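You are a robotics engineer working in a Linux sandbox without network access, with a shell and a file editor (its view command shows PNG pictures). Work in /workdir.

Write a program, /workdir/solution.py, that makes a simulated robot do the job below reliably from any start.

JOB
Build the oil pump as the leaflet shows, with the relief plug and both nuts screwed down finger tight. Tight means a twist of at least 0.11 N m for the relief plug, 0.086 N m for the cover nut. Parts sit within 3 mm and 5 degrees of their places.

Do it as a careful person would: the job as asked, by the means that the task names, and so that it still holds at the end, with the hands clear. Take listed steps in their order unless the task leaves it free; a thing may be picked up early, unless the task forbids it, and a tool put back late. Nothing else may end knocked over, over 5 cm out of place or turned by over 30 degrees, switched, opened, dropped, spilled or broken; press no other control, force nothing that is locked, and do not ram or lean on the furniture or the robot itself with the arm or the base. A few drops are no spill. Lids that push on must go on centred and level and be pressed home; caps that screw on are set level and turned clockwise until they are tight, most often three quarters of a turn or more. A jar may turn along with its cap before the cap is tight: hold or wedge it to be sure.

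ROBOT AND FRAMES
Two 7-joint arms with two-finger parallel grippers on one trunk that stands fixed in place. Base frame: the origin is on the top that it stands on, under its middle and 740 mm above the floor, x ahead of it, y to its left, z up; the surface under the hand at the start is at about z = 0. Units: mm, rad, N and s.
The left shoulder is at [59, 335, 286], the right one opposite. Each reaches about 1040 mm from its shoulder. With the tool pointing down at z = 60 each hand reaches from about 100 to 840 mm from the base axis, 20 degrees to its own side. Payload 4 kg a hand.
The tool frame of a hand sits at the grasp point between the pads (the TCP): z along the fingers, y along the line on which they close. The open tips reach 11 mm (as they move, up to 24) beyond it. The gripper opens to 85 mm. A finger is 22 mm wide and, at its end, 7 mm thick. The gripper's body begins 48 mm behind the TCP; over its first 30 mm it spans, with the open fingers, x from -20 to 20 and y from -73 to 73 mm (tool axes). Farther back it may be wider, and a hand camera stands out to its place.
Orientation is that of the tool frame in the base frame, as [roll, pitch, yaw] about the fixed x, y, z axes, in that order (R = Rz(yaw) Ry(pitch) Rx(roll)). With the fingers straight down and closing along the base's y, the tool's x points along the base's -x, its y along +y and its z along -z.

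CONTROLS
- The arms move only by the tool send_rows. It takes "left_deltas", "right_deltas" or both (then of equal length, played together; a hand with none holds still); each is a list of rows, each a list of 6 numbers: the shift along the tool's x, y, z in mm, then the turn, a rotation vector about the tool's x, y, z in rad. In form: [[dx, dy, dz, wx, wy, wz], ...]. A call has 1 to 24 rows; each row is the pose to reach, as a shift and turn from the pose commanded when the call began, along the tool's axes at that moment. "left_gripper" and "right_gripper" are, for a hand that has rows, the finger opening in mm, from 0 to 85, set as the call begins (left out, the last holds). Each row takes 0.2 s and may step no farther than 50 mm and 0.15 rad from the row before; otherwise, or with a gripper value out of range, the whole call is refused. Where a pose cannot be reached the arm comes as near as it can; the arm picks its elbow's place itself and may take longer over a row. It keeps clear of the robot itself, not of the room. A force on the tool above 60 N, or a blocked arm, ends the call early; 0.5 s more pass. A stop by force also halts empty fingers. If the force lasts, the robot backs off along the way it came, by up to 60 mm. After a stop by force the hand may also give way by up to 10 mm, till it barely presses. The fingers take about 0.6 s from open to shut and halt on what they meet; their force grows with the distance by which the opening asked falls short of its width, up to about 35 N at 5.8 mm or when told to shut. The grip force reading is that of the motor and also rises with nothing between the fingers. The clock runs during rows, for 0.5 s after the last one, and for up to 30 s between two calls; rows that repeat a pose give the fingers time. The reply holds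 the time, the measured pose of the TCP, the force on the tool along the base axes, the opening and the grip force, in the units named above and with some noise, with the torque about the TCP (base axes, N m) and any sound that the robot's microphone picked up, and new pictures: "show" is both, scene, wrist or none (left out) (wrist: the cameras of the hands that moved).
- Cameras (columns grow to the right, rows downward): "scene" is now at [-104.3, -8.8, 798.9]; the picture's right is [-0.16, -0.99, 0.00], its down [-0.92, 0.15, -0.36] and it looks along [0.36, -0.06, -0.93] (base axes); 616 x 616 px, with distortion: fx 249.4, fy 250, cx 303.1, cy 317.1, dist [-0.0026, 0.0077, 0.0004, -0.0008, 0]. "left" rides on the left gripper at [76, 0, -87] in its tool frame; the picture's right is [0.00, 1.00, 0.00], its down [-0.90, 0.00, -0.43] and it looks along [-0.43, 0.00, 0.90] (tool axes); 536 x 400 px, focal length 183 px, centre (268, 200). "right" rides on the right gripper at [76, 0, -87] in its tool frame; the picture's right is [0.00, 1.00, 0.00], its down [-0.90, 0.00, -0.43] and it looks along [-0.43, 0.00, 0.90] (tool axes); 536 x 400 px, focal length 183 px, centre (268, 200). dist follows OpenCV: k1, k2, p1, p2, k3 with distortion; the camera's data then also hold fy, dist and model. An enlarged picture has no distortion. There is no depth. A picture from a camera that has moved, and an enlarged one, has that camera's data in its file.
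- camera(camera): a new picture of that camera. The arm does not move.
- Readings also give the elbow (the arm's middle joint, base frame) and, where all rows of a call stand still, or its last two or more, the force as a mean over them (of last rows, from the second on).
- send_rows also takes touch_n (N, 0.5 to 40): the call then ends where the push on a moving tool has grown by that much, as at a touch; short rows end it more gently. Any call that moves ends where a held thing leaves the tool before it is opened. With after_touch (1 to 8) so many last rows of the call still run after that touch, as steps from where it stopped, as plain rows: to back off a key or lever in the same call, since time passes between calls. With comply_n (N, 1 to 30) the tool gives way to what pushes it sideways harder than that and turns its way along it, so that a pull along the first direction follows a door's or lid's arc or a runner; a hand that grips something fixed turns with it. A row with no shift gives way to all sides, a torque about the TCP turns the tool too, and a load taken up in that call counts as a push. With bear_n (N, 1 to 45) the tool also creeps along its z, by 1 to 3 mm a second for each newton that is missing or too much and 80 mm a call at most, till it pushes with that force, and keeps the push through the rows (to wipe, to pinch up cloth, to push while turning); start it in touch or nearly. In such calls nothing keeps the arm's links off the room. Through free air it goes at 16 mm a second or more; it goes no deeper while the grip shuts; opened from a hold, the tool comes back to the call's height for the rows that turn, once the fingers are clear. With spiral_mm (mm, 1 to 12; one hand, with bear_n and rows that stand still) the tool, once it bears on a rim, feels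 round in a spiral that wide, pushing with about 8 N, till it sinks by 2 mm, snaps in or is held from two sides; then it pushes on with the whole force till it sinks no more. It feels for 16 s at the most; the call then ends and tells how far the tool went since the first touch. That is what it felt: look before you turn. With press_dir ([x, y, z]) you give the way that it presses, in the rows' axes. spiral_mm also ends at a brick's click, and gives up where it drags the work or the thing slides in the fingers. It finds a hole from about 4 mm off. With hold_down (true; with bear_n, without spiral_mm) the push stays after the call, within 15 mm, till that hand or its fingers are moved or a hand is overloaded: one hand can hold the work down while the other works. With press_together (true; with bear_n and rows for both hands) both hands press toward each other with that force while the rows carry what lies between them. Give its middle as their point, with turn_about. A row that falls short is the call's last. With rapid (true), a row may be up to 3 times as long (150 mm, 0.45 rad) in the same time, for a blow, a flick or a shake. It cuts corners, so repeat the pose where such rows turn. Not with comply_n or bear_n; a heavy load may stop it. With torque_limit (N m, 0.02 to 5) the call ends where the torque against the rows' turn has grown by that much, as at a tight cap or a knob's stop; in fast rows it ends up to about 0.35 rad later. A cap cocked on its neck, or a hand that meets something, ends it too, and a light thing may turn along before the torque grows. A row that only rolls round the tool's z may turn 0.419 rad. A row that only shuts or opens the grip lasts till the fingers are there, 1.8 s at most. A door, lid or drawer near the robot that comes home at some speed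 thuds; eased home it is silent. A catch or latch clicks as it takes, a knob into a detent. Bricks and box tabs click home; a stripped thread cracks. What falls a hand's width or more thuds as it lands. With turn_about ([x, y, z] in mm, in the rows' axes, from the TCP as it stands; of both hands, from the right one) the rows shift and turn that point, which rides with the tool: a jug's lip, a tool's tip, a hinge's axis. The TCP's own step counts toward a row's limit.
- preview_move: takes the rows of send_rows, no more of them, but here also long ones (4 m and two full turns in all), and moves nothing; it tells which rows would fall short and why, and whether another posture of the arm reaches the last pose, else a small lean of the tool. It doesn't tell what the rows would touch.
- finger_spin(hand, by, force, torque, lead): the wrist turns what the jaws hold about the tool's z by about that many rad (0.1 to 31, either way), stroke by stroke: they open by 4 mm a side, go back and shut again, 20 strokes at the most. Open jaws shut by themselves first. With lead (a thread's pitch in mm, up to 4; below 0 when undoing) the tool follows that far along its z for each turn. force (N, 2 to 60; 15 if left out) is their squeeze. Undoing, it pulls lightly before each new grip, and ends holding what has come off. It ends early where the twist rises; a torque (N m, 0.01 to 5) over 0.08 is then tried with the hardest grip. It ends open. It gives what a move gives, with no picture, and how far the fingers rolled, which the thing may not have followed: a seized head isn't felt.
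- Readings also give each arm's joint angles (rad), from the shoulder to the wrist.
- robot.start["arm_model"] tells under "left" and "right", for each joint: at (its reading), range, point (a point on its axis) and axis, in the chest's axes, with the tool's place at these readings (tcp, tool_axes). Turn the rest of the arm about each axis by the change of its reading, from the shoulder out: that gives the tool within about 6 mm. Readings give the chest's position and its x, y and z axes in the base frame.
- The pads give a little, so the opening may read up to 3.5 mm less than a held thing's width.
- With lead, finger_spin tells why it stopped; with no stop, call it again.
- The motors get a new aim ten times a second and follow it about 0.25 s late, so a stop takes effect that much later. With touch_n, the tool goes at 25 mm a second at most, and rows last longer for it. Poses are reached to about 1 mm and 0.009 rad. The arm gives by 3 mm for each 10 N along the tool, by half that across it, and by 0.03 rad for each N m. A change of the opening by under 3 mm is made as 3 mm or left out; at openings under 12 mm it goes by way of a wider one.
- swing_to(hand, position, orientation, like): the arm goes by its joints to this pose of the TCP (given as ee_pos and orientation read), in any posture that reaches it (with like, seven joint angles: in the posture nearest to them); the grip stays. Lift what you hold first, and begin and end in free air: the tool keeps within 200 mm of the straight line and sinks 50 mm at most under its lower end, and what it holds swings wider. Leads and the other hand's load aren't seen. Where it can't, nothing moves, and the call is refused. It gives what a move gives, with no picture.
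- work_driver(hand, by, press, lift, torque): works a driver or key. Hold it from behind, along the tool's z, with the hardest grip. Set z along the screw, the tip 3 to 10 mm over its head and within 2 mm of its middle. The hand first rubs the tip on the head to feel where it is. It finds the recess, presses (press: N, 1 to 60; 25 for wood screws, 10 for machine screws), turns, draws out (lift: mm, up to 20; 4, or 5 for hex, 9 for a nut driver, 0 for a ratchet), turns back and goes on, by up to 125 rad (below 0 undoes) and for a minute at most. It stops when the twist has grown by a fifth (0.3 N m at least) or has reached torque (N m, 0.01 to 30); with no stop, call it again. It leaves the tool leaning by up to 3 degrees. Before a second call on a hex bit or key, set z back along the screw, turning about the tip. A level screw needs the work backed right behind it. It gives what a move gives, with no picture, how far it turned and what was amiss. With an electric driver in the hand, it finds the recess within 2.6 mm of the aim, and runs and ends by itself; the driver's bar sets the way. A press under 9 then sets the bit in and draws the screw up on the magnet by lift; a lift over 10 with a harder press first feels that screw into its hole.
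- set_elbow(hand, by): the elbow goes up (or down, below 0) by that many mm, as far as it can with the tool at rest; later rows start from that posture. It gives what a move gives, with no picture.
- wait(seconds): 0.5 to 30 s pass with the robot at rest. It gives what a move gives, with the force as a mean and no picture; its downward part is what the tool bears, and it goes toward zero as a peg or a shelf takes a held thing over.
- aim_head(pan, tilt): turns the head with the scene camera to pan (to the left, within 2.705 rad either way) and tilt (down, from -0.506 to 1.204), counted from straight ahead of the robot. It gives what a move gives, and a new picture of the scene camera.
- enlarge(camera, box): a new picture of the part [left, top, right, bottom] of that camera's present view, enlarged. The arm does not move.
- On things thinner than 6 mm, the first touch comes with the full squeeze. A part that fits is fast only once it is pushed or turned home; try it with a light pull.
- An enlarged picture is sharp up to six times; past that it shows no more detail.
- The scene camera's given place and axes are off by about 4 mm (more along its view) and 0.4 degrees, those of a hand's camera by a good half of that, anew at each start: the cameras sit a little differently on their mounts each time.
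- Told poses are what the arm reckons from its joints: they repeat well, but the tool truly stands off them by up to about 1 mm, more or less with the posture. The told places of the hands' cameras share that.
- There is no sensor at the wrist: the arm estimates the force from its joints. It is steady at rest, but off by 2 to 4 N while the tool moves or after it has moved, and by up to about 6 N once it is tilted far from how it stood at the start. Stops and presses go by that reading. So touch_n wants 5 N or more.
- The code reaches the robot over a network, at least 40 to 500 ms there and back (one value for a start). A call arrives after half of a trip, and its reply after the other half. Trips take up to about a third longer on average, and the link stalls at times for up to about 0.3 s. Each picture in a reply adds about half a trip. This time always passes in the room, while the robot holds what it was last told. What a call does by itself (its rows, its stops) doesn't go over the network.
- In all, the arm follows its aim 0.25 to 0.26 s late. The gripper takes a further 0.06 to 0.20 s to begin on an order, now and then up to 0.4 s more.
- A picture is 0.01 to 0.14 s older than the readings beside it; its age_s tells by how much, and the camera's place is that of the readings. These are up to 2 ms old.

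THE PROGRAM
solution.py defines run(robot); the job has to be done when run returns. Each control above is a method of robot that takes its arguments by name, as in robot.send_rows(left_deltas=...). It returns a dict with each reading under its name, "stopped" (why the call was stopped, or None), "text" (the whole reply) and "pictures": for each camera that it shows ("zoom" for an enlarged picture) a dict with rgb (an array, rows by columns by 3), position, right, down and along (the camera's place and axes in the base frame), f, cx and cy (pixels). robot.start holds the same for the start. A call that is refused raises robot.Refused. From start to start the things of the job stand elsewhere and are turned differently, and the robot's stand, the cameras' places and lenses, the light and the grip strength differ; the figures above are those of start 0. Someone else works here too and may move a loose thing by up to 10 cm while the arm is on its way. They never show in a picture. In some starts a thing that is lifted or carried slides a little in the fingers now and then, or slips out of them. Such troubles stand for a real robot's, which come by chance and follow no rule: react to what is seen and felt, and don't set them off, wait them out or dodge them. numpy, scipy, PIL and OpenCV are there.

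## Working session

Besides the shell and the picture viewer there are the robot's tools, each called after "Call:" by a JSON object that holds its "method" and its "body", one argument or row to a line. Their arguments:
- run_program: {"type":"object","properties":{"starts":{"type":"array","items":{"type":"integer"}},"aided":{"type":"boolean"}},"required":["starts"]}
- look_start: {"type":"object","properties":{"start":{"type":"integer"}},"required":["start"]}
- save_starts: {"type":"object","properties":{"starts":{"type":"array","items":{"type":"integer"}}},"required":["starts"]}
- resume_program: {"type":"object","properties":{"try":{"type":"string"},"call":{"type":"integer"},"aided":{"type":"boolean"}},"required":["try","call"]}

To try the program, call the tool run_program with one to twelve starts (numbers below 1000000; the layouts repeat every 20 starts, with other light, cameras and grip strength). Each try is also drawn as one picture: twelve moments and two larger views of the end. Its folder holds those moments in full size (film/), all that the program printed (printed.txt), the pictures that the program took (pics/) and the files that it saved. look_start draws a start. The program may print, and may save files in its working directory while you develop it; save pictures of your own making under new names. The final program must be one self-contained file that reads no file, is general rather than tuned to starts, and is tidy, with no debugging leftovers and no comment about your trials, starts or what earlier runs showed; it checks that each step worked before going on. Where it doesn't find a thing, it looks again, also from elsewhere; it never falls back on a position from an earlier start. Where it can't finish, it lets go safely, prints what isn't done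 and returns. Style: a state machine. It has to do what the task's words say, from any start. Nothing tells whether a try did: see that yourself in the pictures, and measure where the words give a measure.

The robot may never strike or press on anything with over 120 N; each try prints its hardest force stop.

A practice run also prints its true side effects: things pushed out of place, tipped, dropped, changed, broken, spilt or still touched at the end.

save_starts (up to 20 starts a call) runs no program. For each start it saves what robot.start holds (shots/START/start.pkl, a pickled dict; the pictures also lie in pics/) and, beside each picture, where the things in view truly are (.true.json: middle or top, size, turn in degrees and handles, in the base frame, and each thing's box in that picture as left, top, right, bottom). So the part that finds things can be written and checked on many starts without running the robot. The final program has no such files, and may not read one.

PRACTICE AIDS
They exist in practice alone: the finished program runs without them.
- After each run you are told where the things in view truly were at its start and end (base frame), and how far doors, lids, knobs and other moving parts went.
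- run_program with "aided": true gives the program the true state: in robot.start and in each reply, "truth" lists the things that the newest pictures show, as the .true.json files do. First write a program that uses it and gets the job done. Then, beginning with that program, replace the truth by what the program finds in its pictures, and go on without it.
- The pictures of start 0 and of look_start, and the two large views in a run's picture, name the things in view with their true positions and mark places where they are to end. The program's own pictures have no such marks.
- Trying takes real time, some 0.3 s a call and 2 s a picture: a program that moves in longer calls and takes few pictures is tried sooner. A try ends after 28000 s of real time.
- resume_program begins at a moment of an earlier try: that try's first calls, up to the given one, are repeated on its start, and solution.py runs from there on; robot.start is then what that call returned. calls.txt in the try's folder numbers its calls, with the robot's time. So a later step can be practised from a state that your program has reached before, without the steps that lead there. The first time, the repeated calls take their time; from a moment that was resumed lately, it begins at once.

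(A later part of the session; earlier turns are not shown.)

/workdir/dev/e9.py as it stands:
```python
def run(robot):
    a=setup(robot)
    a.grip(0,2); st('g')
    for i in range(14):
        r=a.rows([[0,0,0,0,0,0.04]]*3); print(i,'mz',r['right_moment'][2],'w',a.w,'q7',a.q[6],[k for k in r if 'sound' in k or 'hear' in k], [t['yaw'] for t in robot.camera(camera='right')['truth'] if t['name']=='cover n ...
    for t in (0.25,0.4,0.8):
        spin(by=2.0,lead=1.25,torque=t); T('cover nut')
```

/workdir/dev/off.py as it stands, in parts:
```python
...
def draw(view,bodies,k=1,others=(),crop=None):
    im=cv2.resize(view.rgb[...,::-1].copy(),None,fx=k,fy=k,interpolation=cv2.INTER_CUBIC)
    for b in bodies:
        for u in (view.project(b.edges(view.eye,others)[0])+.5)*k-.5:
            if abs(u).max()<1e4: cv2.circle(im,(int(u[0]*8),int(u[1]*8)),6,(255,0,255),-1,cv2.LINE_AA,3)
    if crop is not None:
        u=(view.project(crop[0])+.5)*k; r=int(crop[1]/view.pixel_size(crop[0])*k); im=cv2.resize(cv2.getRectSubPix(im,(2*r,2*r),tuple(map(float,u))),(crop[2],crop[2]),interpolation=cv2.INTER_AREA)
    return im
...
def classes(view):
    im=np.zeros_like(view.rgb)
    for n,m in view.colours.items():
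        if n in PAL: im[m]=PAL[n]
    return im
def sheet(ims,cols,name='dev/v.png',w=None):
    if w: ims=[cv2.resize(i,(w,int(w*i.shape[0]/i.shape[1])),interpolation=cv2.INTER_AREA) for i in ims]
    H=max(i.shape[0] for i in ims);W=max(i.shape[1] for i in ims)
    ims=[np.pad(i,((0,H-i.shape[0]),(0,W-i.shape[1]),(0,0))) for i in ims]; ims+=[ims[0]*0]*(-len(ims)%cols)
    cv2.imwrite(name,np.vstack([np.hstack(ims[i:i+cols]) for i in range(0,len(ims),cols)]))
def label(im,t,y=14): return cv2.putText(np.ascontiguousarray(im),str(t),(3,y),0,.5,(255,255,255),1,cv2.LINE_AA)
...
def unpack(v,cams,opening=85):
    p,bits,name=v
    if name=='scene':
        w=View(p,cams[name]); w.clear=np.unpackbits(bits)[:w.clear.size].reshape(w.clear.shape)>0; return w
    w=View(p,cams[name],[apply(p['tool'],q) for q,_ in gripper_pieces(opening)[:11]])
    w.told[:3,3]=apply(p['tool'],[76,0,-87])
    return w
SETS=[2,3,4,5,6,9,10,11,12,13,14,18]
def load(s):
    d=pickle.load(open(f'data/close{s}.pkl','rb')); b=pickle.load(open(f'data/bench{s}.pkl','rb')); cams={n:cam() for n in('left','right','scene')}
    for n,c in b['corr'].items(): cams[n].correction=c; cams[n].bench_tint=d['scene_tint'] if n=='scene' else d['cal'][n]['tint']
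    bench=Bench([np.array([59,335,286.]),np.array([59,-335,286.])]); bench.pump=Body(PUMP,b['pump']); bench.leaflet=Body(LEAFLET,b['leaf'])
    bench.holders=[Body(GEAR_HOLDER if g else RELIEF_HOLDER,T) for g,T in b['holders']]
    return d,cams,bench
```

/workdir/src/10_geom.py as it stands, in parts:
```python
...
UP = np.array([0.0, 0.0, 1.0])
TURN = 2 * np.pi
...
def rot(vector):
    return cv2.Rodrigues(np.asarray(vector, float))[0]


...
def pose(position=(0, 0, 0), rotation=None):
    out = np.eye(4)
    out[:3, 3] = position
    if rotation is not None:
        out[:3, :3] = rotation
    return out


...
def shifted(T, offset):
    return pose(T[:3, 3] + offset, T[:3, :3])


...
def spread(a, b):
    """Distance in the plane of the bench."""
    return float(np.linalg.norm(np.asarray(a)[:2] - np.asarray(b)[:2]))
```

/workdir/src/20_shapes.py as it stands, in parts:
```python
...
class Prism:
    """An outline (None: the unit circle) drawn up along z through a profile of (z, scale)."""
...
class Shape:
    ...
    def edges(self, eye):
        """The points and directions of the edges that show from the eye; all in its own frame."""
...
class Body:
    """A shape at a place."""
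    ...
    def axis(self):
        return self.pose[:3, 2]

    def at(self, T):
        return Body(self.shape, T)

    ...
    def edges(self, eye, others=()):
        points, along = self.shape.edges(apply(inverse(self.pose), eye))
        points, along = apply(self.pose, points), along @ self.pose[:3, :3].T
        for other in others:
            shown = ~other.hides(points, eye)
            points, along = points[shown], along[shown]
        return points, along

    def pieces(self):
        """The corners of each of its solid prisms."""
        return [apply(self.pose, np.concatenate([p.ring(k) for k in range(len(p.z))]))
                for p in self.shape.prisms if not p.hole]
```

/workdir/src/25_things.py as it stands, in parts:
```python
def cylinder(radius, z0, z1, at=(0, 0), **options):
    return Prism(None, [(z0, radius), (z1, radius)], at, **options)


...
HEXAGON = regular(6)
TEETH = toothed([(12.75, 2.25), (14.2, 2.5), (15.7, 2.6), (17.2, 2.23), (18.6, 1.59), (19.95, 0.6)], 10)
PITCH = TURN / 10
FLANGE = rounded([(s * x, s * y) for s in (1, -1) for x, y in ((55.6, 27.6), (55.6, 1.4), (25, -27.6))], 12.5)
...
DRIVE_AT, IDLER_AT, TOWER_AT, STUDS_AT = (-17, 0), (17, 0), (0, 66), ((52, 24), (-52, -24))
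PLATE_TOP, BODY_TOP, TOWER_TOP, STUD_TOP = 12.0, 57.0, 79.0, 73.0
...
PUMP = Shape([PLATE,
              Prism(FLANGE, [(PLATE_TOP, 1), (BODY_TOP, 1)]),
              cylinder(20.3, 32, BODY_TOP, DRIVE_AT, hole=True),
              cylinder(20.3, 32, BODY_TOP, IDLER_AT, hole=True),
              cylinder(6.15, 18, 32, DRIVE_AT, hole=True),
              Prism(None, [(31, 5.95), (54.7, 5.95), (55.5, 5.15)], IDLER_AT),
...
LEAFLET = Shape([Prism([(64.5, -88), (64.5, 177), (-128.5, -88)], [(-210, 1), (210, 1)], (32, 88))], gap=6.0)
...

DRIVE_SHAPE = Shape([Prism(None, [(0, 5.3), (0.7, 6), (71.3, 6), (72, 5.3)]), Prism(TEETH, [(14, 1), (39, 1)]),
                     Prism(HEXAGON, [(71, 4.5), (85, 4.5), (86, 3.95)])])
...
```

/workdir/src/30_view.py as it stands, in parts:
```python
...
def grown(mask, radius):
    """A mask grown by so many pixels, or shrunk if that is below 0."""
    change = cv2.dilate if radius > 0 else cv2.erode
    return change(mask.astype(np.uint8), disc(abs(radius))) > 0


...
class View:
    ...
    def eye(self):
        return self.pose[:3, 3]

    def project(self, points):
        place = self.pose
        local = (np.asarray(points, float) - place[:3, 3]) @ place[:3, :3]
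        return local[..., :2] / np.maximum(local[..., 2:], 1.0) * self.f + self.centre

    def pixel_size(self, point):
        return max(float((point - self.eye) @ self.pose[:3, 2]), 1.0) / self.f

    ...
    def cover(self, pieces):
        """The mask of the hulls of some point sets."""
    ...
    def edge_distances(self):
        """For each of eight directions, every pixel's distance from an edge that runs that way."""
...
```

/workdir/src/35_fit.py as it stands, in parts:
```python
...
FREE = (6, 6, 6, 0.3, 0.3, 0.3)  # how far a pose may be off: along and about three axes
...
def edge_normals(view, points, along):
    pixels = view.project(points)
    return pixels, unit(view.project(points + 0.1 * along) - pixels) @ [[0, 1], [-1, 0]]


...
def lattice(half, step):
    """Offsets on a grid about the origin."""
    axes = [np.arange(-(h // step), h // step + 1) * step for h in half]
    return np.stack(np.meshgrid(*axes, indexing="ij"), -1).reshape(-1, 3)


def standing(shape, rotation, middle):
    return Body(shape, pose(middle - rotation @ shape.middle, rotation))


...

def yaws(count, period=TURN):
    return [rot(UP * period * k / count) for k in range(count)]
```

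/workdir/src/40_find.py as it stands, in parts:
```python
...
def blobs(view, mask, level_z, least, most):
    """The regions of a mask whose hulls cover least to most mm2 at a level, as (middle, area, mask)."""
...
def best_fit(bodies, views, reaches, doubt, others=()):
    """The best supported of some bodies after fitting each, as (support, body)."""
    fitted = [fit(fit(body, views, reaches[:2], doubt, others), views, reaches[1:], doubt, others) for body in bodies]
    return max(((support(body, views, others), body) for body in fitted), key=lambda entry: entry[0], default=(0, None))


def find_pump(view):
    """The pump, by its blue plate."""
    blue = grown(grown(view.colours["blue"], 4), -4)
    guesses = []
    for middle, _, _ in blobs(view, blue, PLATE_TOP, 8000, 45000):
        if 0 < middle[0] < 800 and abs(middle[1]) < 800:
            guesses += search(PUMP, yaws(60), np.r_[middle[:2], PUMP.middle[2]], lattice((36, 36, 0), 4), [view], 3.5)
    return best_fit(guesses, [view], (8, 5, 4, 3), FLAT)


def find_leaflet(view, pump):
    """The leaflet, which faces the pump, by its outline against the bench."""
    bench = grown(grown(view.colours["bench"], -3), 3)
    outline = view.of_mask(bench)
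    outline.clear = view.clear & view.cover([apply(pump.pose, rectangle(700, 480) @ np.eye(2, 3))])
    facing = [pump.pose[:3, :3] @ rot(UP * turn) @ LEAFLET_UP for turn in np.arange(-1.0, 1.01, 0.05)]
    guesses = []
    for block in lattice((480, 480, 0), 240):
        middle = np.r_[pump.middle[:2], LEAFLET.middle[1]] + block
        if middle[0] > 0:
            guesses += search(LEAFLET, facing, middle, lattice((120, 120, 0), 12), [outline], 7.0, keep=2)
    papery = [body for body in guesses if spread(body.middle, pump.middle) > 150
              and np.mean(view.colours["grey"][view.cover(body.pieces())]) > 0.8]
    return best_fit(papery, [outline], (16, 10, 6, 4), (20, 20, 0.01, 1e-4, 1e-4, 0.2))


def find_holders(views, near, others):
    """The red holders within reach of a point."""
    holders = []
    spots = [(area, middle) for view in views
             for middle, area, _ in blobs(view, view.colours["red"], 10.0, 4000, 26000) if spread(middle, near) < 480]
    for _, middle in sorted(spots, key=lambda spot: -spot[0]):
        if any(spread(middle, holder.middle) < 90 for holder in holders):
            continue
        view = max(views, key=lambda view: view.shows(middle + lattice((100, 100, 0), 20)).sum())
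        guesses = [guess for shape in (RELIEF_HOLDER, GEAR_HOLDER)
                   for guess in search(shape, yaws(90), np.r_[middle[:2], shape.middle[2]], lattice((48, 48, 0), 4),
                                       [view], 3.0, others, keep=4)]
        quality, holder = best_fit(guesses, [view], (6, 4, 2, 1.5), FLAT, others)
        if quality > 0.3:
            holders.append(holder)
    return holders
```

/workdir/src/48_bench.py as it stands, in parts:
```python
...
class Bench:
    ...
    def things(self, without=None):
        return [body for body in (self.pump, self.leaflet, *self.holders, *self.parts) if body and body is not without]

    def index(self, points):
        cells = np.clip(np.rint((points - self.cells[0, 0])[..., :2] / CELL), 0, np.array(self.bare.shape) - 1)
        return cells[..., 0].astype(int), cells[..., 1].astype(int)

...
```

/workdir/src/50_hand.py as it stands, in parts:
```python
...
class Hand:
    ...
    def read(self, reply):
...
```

```bash
cd /workdir && python3 - <<'E'
s=open('src/25_things.py').read()
s=s[:s.index('DRIVE_SHAPE =')]+'''
class Kind(Shape):
    """A kind of part. It looks the same after a turn by period about its axis (0: after any turn)."""

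    def __init__(self, name, colour, period, prisms, two_ended=False, gap=1.0):
        super().__init__(prisms, gap)
        self.name, self.colour, self.period, self.two_ended = name, colour, period, two_ended


DRIVE = Kind("drive gear", "dark", PITCH,
             [Prism(None, [(0, 5.3), (0.7, 6), (71.3, 6), (72, 5.3)]), Prism(TEETH, [(14, 1), (39, 1)]),
              Prism(HEXAGON, [(71, 4.5), (85, 4.5), (86, 3.95)], drawn=False)])
IDLER = Kind("idler gear", "dark", PITCH, [Prism(TEETH, [(0, 1), (25, 1)]), cylinder(6.13, 0, 25, hole=True)], True)
PLUNGER = Kind("relief plunger", "brass", 0, [Prism(None, [(0, 6), (1, 7), (19, 7), (20, 6)])], True)
SPRING = Kind("relief spring", "blue", 0, [cylinder(6.5, 0, 32), cylinder(4.6, 0, 32, hole=True)], True)
PLUG = Kind("relief plug", "brass", TURN / 6, [cylinder(8, 0, 9), Prism(HEXAGON, [(8.7, 11), (19.5, 11), (20.8, 10)])])
COVER = Kind("pump cover", "grey", TURN,
             [Prism(FLANGE, [(0, 1), (8, 1)]), cylinder(13, 7, 28, DRIVE_AT), cylinder(6.3, 0, 28, DRIVE_AT, hole=True),
              *[cylinder(4.4, 0, 8, at, hole=True) for at in STUDS_AT]], gap=1.5)
NUT = Kind("cover nut", "brass", TURN / 6,
           [cylinder(8.4, 0, 1.7), Prism(HEXAGON, [(1, 6.55), (12, 6.55)]), cylinder(4.2, 0, 12, hole=True)], gap=0.7)
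KINDS = (DRIVE, IDLER, PLUNGER, SPRING, PLUG, COVER, NUT)
'''
open('src/25_things.py','w').write(s)
E
cat > src/42_parts.py <<'E'
# ----------------------------------------------------------------------------- finding the parts

AREAS = {"brass": (250, 12), "dark": (1700, 22), "blue": (350, 15), "grey": (7500, 10)}  # usual mm2, height


@dataclass(eq=False)
class Spot:
    """A patch of colour that may be a part."""
    middle: np.ndarray
    colour: str
    merit: float


def spots_in(view, bench):
    """The patches in a view that no known thing accounts for."""
    size = view.pixel_size(bench.pump.middle)
    colours, pump = view.colours, bench.pump.pieces()
    plate, metal = (grown(view.cover(pieces), 3 / size) for pieces in (pump[:1], pump[1:]))
    known = grown(view.cover([piece for part in bench.parts for piece in part.pieces()]), 3 / size)
    leaflet = grown(view.cover(bench.leaflet.pieces() if bench.leaflet else []), 4 / size)
    rough = grown((view.edge_distances.min(0) == 0) & grown(view.cover(pump[:1]), -5 / size) & ~metal, 1.5 / size)
    masks = {"brass": colours["brass"],
             "dark": colours["dark"] & ~grown(metal, -4 / size),
             "blue": colours["blue"] & (~plate | rough | grown(metal, -6 / size)),
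             "grey": colours["grey"] & ~plate & ~metal}
    plain = colours["bench"] | colours["red"] | plate | metal | known | leaflet | ~view.clear
    for colour, (usual, height) in AREAS.items():
        mask = grown(grown(masks[colour] & ~known & ~leaflet, 1.5 / size), -1.5 / size)
        mask = grown(grown(mask, -np.sqrt(usual) / 12 / size), np.sqrt(usual) / 12 / size)
        for middle, area, region in blobs(view, mask, height, usual / 8, usual * 4):
            around = grown(region, 16 / size) & ~grown(region, 8 / size)
            merit = (plain[around].mean() ** 3 * min(1.0, area / usual) ** 0.5
                     * np.exp(-(spread(middle, bench.pump.middle) / 560) ** 4))
            if merit > 0.05:
                yield Spot(middle, colour, merit)


def attitudes(kind, tilts):
    """The rotations of a part with its axis at some tilts from the vertical."""
    rotations = []
    for tilt in tilts:
        if tilt in (0, np.pi):
            turns = yaws(int(kind.period * kind.radius / 5) + 3, kind.period) if kind.period else [np.eye(3)]
            rotations += [turn @ rot([0, tilt, 0]) for turn in turns]
        else:
            spins = yaws(int(kind.period / 0.3), kind.period) if kind.period else [np.eye(3)]
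            rotations += [turn @ rot([0, tilt, 0]) @ spin for turn in yaws(12 if tilt < 0.5 else 24) for spin in spins]
    return rotations


def recognise(kinds, middle, views, bench, reach=14.0):
    """The part that the views show near a point, as (support, body). The usual attitudes are tried first."""
    others = [body for body in bench.things() if spread(body.middle, middle) < body.shape.radius + 80]
    levels = [0.0, 11.0] + [BODY_TOP + 4] * (spread(middle, bench.pump.middle) < 80)
    best = (0.0, None)
    for tilts in ((0,), (0.38, 1.66, np.pi), (0.8, 1.25, 2.1, 2.7)):
        for kind in kinds:
            flat = lattice((reach, reach, 0), 2 if kind.radius < 40 else 3)
            offsets = np.concatenate([flat + UP * z for z in levels])
            tried = [tilt for tilt in tilts if (tilt < 1.7 or not kind.two_ended) and (tilt == 0 or kind is not COVER)]
            guesses = search(kind, attitudes(kind, tried), middle * [1, 1, 0], offsets, views, 1.5, others, keep=5,
                             colour=kind.colour)
            best = max(best, best_fit(guesses, views, (3, 2, 1.2, 0.8, 0.6), FREE, others), key=lambda entry: entry[0])
        if best[0] > 0.6:
            break
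    return best
E
python3 - <<'E'
def sub(f,a,b):
    s=open(f).read(); assert s.count(a)==1,(f,a,s.count(a)); open(f,'w').write(s.replace(a,b))
f='/workdir/src/35_fit.py'
s=open(f).read()
a=s.index('def standing'); b=s.index('def yaws')
s=s[:a]+'''def resting(shape, rotation, point):
    """A shape turned by a rotation, with its middle over a point and its lowest corner level with that."""
    return Body(shape, pose(point - np.r_[(rotation @ shape.middle)[:2], (shape.corners @ rotation[2]).min()], rotation))


def search(shape, rotations, point, offsets, views, slack, others=(), keep=4, colour=None):
    """The likeliest bodies among some rotations and resting places round a point, judged by nearby edges."""
    nearness = []
    for view in views:
        near = np.exp(-0.5 * (view.edge_distances * np.float32(view.pixel_size(point) / slack)) ** 2)
        if colour:
            near *= np.where(grown(view.colours[colour], 3 / view.pixel_size(point)), 1, 0.5).astype(np.float32)
        nearness.append(near)
    found = []
    for rotation in rotations:
        body, total, count = resting(shape, rotation, point), np.zeros(len(offsets)), 10
        for view, near in zip(views, nearness):
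            points, along = body.edges(view.eye, () if colour else others)
            some = slice(None, None, len(points) // 70 + 1)
            points, along = points[some], along[some]
            normals = edge_normals(view, points, along)[1]
            direction = np.rint(np.arctan2(normals[:, 1], normals[:, 0]) * 8 / np.pi).astype(int) % 8
            total += near[(direction, *view.index(view.project(points + offsets[:, None])))].sum(1)
            count += len(points)
        found.append((total.max() / count, body.at(shifted(body.pose, offsets[total.argmax()]))))
    return [body for _, body in sorted(found, key=lambda entry: -entry[0])[:keep]]


'''+s[b:]
open(f,'w').write(s)
f='/workdir/src/40_find.py'
sub(f,"np.r_[middle[:2], PUMP.middle[2]]","middle * [1, 1, 0]")
sub(f,"middle = np.r_[pump.middle[:2], LEAFLET.middle[1]] + block","middle = pump.middle * [1, 1, 0] + block")
sub(f,"np.r_[middle[:2], shape.middle[2]]","middle * [1, 1, 0]")
E
cat > dev/t5.py <<'E'
exec(open('dev/off.py').read())
np.set_printoptions(precision=1,suppress=True,linewidth=200)
rng=np.random.default_rng(0)
for s in map(int,sys.argv[1:]):
    d,cams,bench=load(s); ims=[]
    for t,vs in d['parts']:
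        vs=[unpack(v,cams) for v in vs]; k=[k for k in KINDS if k.name==t['name']][0]; t0=time.time()
        q,b=recognise([x for x in KINDS if x.colour==k.colour],np.array(t['centre'])+np.r_[rng.uniform(-8,8,2),0],vs,bench)
        e=b.middle-t['centre']; tilt=np.degrees(np.arccos(b.axis[2]))
        bad=b.shape is not k or np.linalg.norm(e)>2.5 or min(abs(tilt-t['tilt']),abs(180-tilt-t['tilt']) if k.two_ended else 99)>5
        print(s,t['name'],f'q {q:.2f}',e,f'tilt {tilt:.0f}/{t["tilt"]} {time.time()-t0:.1f}s','BAD '+b.shape.name if bad else '',flush=True)
        ims+=[label(draw(v,[b],1,[bench.pump],(b.middle,b.shape.radius*1.3,200)),f'{s} {q:.2f}') for v in vs]
    sheet(ims,12,f'dev/r{s}.png',w=160)
E
export OMP_NUM_THREADS=1; (python3 dev/t5.py 2 3 4 5 6 9 > /tmp/a.txt 2>&1 &  python3 dev/t5.py 10 11 12 13 14 18 > /tmp/b.txt 2>&1; wait); cat /tmp/a.txt /tmp/b.txt | sed 's/relief //;s/ gear//;s/pump //;s/cover nut/nut/' | paste - - | column -t -s$'\t'
```

```text
bash: column: command not found
```

```bash
cd /workdir && cat /tmp/a.txt /tmp/b.txt | sed 's/relief //;s/ gear//;s/pump //;s/cover nut/nut/' | paste - - 
```

```text
2 nut q 0.83 [-1.   0.2 -0.2] tilt 0/0 0.5s 	2 plug q 0.78 [-1.1  0.1 -0.7] tilt 0/0 0.5s 
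2 nut q 0.77 [-1.1  0.   0.3] tilt 1/0 0.5s 	2 drive q 0.69 [-0.9  0.1 -0.3] tilt 0/0 0.9s 
2 plunger q 0.87 [-1.2  0.1 -0.4] tilt 0/0 0.5s 	2 idler q 0.70 [-0.6 -0.2 -0.1] tilt 0/0 0.8s 
2 cover q 0.78 [-0.9  0.  -0.1] tilt 0/0 0.8s 	2 spring q 0.59 [-1.   0.2 -0.1] tilt 90/90 0.7s 
3 nut q 0.78 [-0.5 -0.3  0.2] tilt 1/0 0.5s 	3 plug q 0.72 [-0.4  0.4 -0.6] tilt 0/0 0.6s 
3 drive q 0.70 [-0.6 -0.4 -0.3] tilt 0/0 0.8s 	3 plunger q 0.88 [-0.8 -0.6 -0.7] tilt 0/0 0.5s 
3 spring q 0.66 [-0.8  0.3 -0.4] tilt 1/0 0.2s 	3 nut q 0.84 [-0.4 -0.4 -0.5] tilt 0/0 0.5s 
3 idler q 0.71 [-0.3 -0.6 -0.8] tilt 0/0 0.8s 	3 cover q 0.77 [-0.1 -0.4 -0.6] tilt 0/0 0.8s 
4 spring q 0.76 [ 0.2  0.8 -0.5] tilt 0/0 0.2s 	4 nut q 0.89 [ 0.7  0.5 -0.7] tilt 0/0 0.5s 
4 drive q 0.72 [ 0.4  0.7 -0.5] tilt 0/0 0.9s 	4 plug q 0.74 [ 0.1  1.  -0.9] tilt 0/0 0.5s 
4 nut q 0.87 [-0.   1.4 -0. ] tilt 1/0 0.6s 	4 plunger q 0.81 [-0.6  0.7 -0.5] tilt 0/0 0.5s 
4 cover q 0.80 [-0.1  1.3  0.5] tilt 0/0 0.8s 	4 idler q 0.72 [-0.4  1.4  0. ] tilt 23/23 2.9s 
5 plunger q 0.84 [ 0.4  0.7 -0.5] tilt 0/0 0.5s 	5 nut q 0.77 [ 0.4  0.1 -0.9] tilt 100/101 2.5s 
5 nut q 0.82 [-0.   0.   0.1] tilt 0/0 0.6s 	5 plug q 0.80 [ 0.1 -0.  -0.4] tilt 90/90 2.3s 
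5 idler q 0.75 [-0.1  0.3 -0.7] tilt 0/0 0.8s 	5 spring q 0.58 [ 0.1  0.1 -0.7] tilt 91/90 0.8s 
5 drive q 0.75 [-0.2  0.4 -0.5] tilt 0/0 0.8s 	5 cover q 0.83 [0.1 0.3 0.2] tilt 0/0 0.8s 
6 nut q 0.80 [-0.7 -0.  -0.3] tilt 1/0 0.5s 	6 plug q 0.74 [-0.6 -0.4 -1.1] tilt 1/0 0.5s 
6 plunger q 0.89 [-0.3 -0.  -0.7] tilt 0/0 0.5s 	6 spring q 0.75 [-0.3  0.2 -0.5] tilt 0/0 0.2s 
6 cover q 0.79 [-0.1  0.3 -0.6] tilt 0/0 0.9s 	6 idler q 0.70 [ 0.1 -0.4 -1. ] tilt 0/0 0.8s 
6 drive q 0.75 [-0.  -0.2 -0.6] tilt 0/0 0.8s 	6 nut q 0.85 [-0.6 -0.2 -0.4] tilt 1/0 0.5s 
9 nut q 0.81 [-0.  -0.4 -0.1] tilt 1/0 0.5s 	9 spring q 0.75 [0.6 0.  0. ] tilt 1/0 0.2s 
9 plug q 0.83 [ 0.4 -0.1 -0.4] tilt 0/0 0.7s 	9 nut q 0.74 [ 0.9  0.3 -0.4] tilt 101/101 2.4s 
9 drive q 0.68 [ 0.4 -0.1 -0.2] tilt 0/0 0.9s 	9 idler q 0.71 [ 0.9 -0.4  0.1] tilt 0/0 0.9s 
9 cover q 0.74 [ 0.3  0.8 -0. ] tilt 0/0 0.9s 	9 plunger q 0.55 [-0.6 -0.1 -2.7] tilt 2/0 6.2s BAD relief plunger
10 plug q 0.78 [ 0.3 -0.2 -0.6] tilt 0/0 0.6s 	10 plunger q 0.89 [ 0.2  0.3 -0.7] tilt 0/0 0.5s 
10 spring q 0.74 [ 0.6  0.  -0.7] tilt 1/0 0.2s 	10 nut q 0.86 [ 0.1 -0.4 -0.6] tilt 0/0 0.6s 
10 nut q 0.86 [ 0.3 -0.3 -0.4] tilt 0/0 0.5s 	10 idler q 0.68 [ 0.3 -0.2 -0.9] tilt 0/0 0.8s 
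10 drive q 0.74 [ 0.8  0.2 -1. ] tilt 0/0 0.8s 	10 cover q 0.79 [ 0.3 -0.4 -0.5] tilt 0/0 0.8s 
11 nut q 0.82 [ 0.4 -0.2 -0.1] tilt 1/0 0.5s 	11 spring q 0.79 [ 0.4 -0.4 -0.2] tilt 0/0 0.2s 
11 idler q 0.74 [-0.1  0.  -0.4] tilt 22/22 3.1s 	11 plug q 0.85 [ 0.1 -0.1 -1.1] tilt 1/0 0.5s 
11 cover q 0.75 [ 0.2  0.3 -0.2] tilt 0/0 0.8s 	11 nut q 0.68 [ 0.3 -0.3 -0.9] tilt 102/101 2.3s 
11 plunger q 0.87 [ 0.7  0.6 -0.4] tilt 0/0 0.5s 	11 drive q 0.73 [-0.2  0.2 -0.2] tilt 0/0 0.8s 
12 plunger q 0.81 [ 0.5 -0.1 -0.1] tilt 0/0 0.5s 	12 plug q 0.78 [ 0.1  0.1 -0.5] tilt 0/0 0.5s 
12 nut q 0.80 [ 0.   0.7 -0.4] tilt 1/0 0.5s 	12 nut q 0.81 [0.1 0.5 0.3] tilt 2/0 0.5s 
12 spring q 0.74 [ 0.3  0.3 -0. ] tilt 1/0 0.2s 	12 idler q 0.72 [-0.   0.5 -0.1] tilt 0/0 0.8s 
12 cover q 0.86 [-0.5  0.4  0.6] tilt 0/0 0.8s 	12 drive q 0.72 [-0.2  0.7  0.8] tilt 0/0 0.8s 
13 spring q 0.78 [0.3 0.3 0. ] tilt 0/0 0.2s 	13 plug q 0.81 [-0.   0.1 -0.3] tilt 0/0 0.5s 
13 nut q 0.83 [0.1 0.2 0.2] tilt 1/0 0.5s 	13 nut q 0.81 [0.1 0.5 0.5] tilt 0/0 0.6s 
13 plunger q 0.80 [ 0.5  0.2 -0.1] tilt 0/0 0.5s 	13 drive q 0.65 [0.1 0.3 0.1] tilt 0/0 0.8s 
13 idler q 0.70 [-0.2  0.2 -0.4] tilt 0/0 0.9s 	13 cover q 0.82 [-0.2 -0.3  0.3] tilt 0/0 0.9s 
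14 spring q 0.79 [ 0.7  0.4 -0.7] tilt 0/0 0.2s 	14 nut q 0.83 [ 0.5 -0.4 -0.7] tilt 0/0 0.6s 
14 plug q 0.77 [ 0.4  0.2 -0.8] tilt 0/0 0.5s 	14 plunger q 0.82 [ 0.2  0.2 -0.4] tilt 1/0 0.5s 
14 drive q 0.67 [ 0.8 -0.2 -0.5] tilt 0/0 0.9s 	14 nut q 0.84 [ 0.8  0.1 -0.5] tilt 0/0 0.5s 
14 cover q 0.81 [ 0.4 -0.3 -0.2] tilt 1/0 0.9s 	14 idler q 0.72 [ 0.7  0.5 -0.6] tilt 0/0 0.8s 
18 nut q 0.80 [ 0.1  0.6 -0.4] tilt 1/0 0.5s 	18 spring q 0.57 [-0.3  0.6 -0.7] tilt 90/90 0.8s 
18 nut q 0.81 [ 0.4  0.8 -0.2] tilt 1/0 0.5s 	18 plug q 0.84 [ 0.   0.6 -0.6] tilt 0/0 0.6s 
18 plunger q 0.78 [-0.   1.4 -0.7] tilt 0/0 0.5s 	18 drive q 0.70 [-0.5  0.8  0.5] tilt 90/90 3.0s 
18 cover q 0.78 [ 0.1 -0.1 -0.3] tilt 0/0 0.8s 	18 idler q 0.69 [-0.5  0.4 -0.7] tilt 0/0 0.8s 
```

```bash
cd /workdir && cat > dev/t6.py <<'E'
exec(open('dev/off.py').read())
np.set_printoptions(precision=0,suppress=True,linewidth=200)
for s in map(int,sys.argv[1:]):
    d,cams,bench=load(s); tiles=[unpack(t,cams) for t in d['tiles']]; wide=unpack(d['wide'],cams); t0=time.time()
    cal=[unpack(v,cams) for v in list(d['cal'].values())[0]['views']]
    sp=sorted([p for v in tiles+cal for p in spots_in(v,bench)],key=lambda p:-p.merit); keep=[]
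    for p in sp:
        if not any(q.colour==p.colour and spread(p.middle,q.middle)<20 for q in keep): keep.append(p)
    out=[]; used=set()
    for t,_ in d['parts']:
        k=[k for k in KINDS if k.name==t['name']][0]
        m=[p for p in keep if p.colour==k.colour and spread(p.middle,t['centre'])<25]; used|=set(m)
        out.append(t['name'].split()[-1][:4]+(f' {m[0].merit:.2f}/{spread(m[0].middle,t["centre"]):.0f}' if m else ' MISSING'))
    print(s,f'{time.time()-t0:.0f}s',', '.join(out)); print('    false:',[(p.colour,round(p.merit,2),*map(int,p.middle[:2])) for p in keep if p not in used][:9])
E
cat > dev/t7.py <<'E'
exec(open('dev/off.py').read())
rng=np.random.default_rng(0); att=attitudes
for s in map(int,sys.argv[1:]):
    d,cams,bench=load(s); o=[]
    for t,vs in d['parts']:
        vs=[unpack(v,cams) for v in vs]; k=[k for k in KINDS if k.name==t['name']][0]
        attitudes=lambda kind,tilts: att(kind,[x for x in tilts if kind is not k or abs(x-np.radians(t['tilt']))>.9])
        q,b=recognise([x for x in KINDS if x.colour==k.colour],np.array(t['centre'])+np.r_[rng.uniform(-8,8,2),0],vs,bench)
        if b: o.append(f"{k.name.split()[-1]}>{b.shape.name.split()[-1]}{np.degrees(np.arccos(b.axis[2])):.0f} {q:.2f}")
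    print(s,', '.join(o),flush=True)
E
export OMP_NUM_THREADS=1; (python3 dev/t6.py 2 3 4 5 6 9 10 11 12 13 14 18 > /tmp/a.txt 2>&1 &  python3 dev/t7.py 3 5 11 13 18 > /tmp/b.txt 2>&1; wait); cat /tmp/a.txt /tmp/b.txt
```

```text
2 2s nut 0.97/7, plug 0.98/12, nut 1.00/8, gear 0.44/9, plun 1.00/2, gear 0.67/14, cove 0.94/4, spri MISSING
    false: [('blue', np.float64(1.0), 250, -144), ('blue', np.float64(1.0), 257, -225), ('blue', np.float64(0.52), 252, -192), ('blue', np.float64(0.48), 280, -96), ('grey', np.float64(0.37), 361, -24), ('grey', np.float64(0.23), 60, -535), ('grey', np.float64(0.12), 729, 360)]
3 2s nut MISSING, plug 1.00/5, gear 0.40/9, plun 0.99/1, spri 0.96/3, nut 1.00/6, gear MISSING, cove 0.85/3
    false: [('blue', np.float64(1.0), 355, -223), ('blue', np.float64(1.0), 278, -229), ('blue', np.float64(0.92), 249, -137), ('grey', np.float64(0.57), 790, -52), ('blue', np.float64(0.5), 325, -242), ('blue', np.float64(0.38), 246, -228), ('blue', np.float64(0.38), 292, -246), ('dark', np.float64(0.37), 348, -190), ('blue', np.float64(0.37), 277, -97)]
4 2s spri 0.91/1, nut 0.96/2, gear 0.34/13, plug 0.97/1, nut 1.00/4, plun 0.99/2, cove 0.86/2, gear MISSING
    false: [('blue', np.float64(1.0), 282, -25), ('blue', np.float64(1.0), 250, 41), ('blue', np.float64(0.8), 318, -53), ('blue', np.float64(0.64), 327, 89), ('grey', np.float64(0.54), 788, 193), ('blue', np.float64(0.43), 246, 90), ('grey', np.float64(0.42), 524, 223), ('blue', np.float64(0.4), 356, 9), ('blue', np.float64(0.38), 246, -30)]
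5 2s plun 0.93/1, nut 0.99/3, nut 1.00/2, plug 1.00/1, gear 0.31/23, spri 0.98/5, gear 0.21/13, cove 0.80/3
    false: [('blue', np.float64(1.0), 251, -11), ('blue', np.float64(0.88), 250, 61), ('blue', np.float64(0.81), 274, -29), ('blue', np.float64(0.71), 377, 17), ('blue', np.float64(0.43), 346, -21), ('blue', np.float64(0.35), 345, 49), ('dark', np.float64(0.17), 442, 643), ('grey', np.float64(0.05), 738, 586), ('grey', np.float64(0.05), 752, -544)]
6 2s nut 0.89/17, plug 0.94/2, plun 1.00/0, spri 1.00/2, cove 0.99/11, gear 0.52/19, gear 0.31/9, nut 0.99/7
    false: [('blue', np.float64(1.0), 196, 209), ('blue', np.float64(0.77), 255, 149), ('blue', np.float64(0.77), 149, 140), ('blue', np.float64(0.67), 205, 58), ('grey', np.float64(0.67), -79, -1), ('blue', np.float64(0.62), 161, 90), ('grey', np.float64(0.58), 348, 251), ('grey', np.float64(0.57), 678, 281), ('blue', np.float64(0.55), 254, 214)]
9 2s nut 0.91/4, spri 0.96/1, plug 1.00/14, nut 1.00/4, gear 0.48/9, gear 0.40/24, cove 0.89/3, plun 0.69/3
    false: [('blue', np.float64(1.0), 151, 231), ('blue', np.float64(1.0), 261, 160), ('grey', np.float64(0.61), -79, 0), ('blue', np.float64(0.59), 148, 279), ('blue', np.float64(0.57), 218, 156), ('grey', np.float64(0.56), 82, 310), ('blue', np.float64(0.52), 249, 247), ('blue', np.float64(0.5), 189, 161), ('blue', np.float64(0.48), 148, 183)]
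10 2s plug 1.00/2, plun 0.99/1, spri 0.99/1, nut 1.00/2, nut 1.00/7, gear 0.15/20, gear MISSING, cove 0.79/3
    false: [('blue', np.float64(0.95), 281, -129), ('dark', np.float64(0.75), 215, 109), ('blue', np.float64(0.37), 354, -86), ('blue', np.float64(0.36), 255, -26), ('blue', np.float64(0.36), 345, -50), ('blue', np.float64(0.36), 274, 1), ('grey', np.float64(0.09), 734, 477)]
11 2s nut 0.96/2, spri 0.83/1, gear 0.72/9, plug 0.99/8, cove 0.79/2, nut 1.00/4, plun 1.00/2, gear MISSING
    false: [('blue', np.float64(1.0), 238, 197), ('blue', np.float64(0.86), 277, 139), ('blue', np.float64(0.72), 334, 169), ('blue', np.float64(0.66), 354, 210), ('blue', np.float64(0.58), 252, 240), ('blue', np.float64(0.58), 271, 161), ('grey', np.float64(0.5), -141, -4), ('blue', np.float64(0.47), 302, 295), ('blue', np.float64(0.45), 295, 158)]
12 1s plun 0.87/2, plug 0.90/2, nut 0.92/3, nut 0.98/2, spri 0.99/2, gear 0.57/21, cove 0.93/4, gear MISSING
    false: [('blue', np.float64(1.0), 297, 64), ('blue', np.float64(1.0), 250, 110), ('blue', np.float64(0.73), 249, 187), ('grey', np.float64(0.55), 445, 357), ('grey', np.float64(0.55), 789, 275), ('blue', np.float64(0.47), 272, 206), ('blue', np.float64(0.41), 268, 84), ('blue', np.float64(0.37), 345, 151), ('blue', np.float64(0.37), 372, 112)]
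13 2s spri 0.95/10, plug 0.70/0, nut 0.71/7, nut 1.00/2, plun 1.00/2, gear 0.79/10, gear 0.12/20, cove 0.85/2
    false: [('blue', np.float64(0.86), 273, -197), ('blue', np.float64(0.86), 370, -248), ('blue', np.float64(0.71), 310, -91), ('blue', np.float64(0.66), 391, -157), ('grey', np.float64(0.54), 710, 157), ('grey', np.float64(0.54), -108, -2), ('dark', np.float64(0.52), 219, -75), ('blue', np.float64(0.51), 354, -143), ('blue', np.float64(0.43), 348, -263)]
14 2s spri 0.81/1, nut 0.99/11, plug 0.99/2, plun 0.99/2, gear 0.59/5, nut 1.00/4, cove 0.90/3, gear MISSING
    false: [('blue', np.float64(1.0), 207, 96), ('blue', np.float64(1.0), 252, 61), ('blue', np.float64(1.0), 201, 171), ('blue', np.float64(0.98), 200, 148), ('blue', np.float64(0.58), 325, 158), ('grey', np.float64(0.58), 732, 258), ('blue', np.float64(0.58), 321, 112), ('blue', np.float64(0.53), 306, 91), ('blue', np.float64(0.47), 296, 74)]
18 2s nut 0.88/4, spri 0.92/4, nut 1.00/3, plug 1.00/10, plun 0.99/1, gear MISSING, cove 0.83/5, gear MISSING
    false: [('blue', np.float64(1.0), 244, 113), ('blue', np.float64(1.0), 199, 212), ('blue', np.float64(0.97), 321, 228), ('blue', np.float64(0.66), 196, 137), ('dark', np.float64(0.49), 319, 371), ('blue', np.float64(0.47), 295, 200), ('grey', np.float64(0.38), -58, 0), ('grey', np.float64(0.35), 400, 422), ('dark', np.float64(0.13), 440, 787)]
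3 nut>plunger1 0.56, plug>plug167 0.38, gear>gear0 0.66, plunger>nut83 0.39, spring>spring81 0.44, nut>nut169 0.52, gear>gear1 0.24
5 plunger>nut6 0.39, nut>nut9 0.42, nut>nut172 0.52, plug>plunger19 0.47, gear>gear3 0.26, spring>spring23 0.34, gear>gear0 0.71
11 nut>plunger3 0.53, spring>spring90 0.37, gear>gear22 0.31, plug>plug170 0.50, nut>nut60 0.52, plunger>nut3 0.37, gear>gear0 0.69
13 spring>spring58 0.43, plug>plug179 0.55, nut>plunger3 0.55, nut>nut165 0.51, plunger>nut4 0.38, gear>gear0 0.62, gear>gear2 0.23
18 nut>plunger1 0.51, spring>spring25 0.35, nut>plunger3 0.53, plug>plunger34 0.61, plunger>nut82 0.39, gear>gear90 0.69, gear>gear0 0.60
```

```bash
cd /workdir && cat > dev/t8.py <<'E'
exec(open('dev/off.py').read())
ims=[]
for s in SETS:
    d,cams,bench=load(s); tiles=[unpack(t,cams) for t in d['tiles']]
    for t,_ in d['parts']:
        if 'gear' not in t['name']: continue
        P=np.array(t['centre']); v=min(tiles,key=lambda v:np.linalg.norm(v.project(P)-v.centre*0-v.size/2)); u=tuple(map(float,v.project(P)))
        for im in (v.rgb[...,::-1].copy(),classes(v)): ims.append(label(cv2.resize(cv2.getRectSubPix(im,(110,110),u),(150,150)),s))
sheet(ims,12)
E
python3 dev/t8.py
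```

```text
(no output)
```

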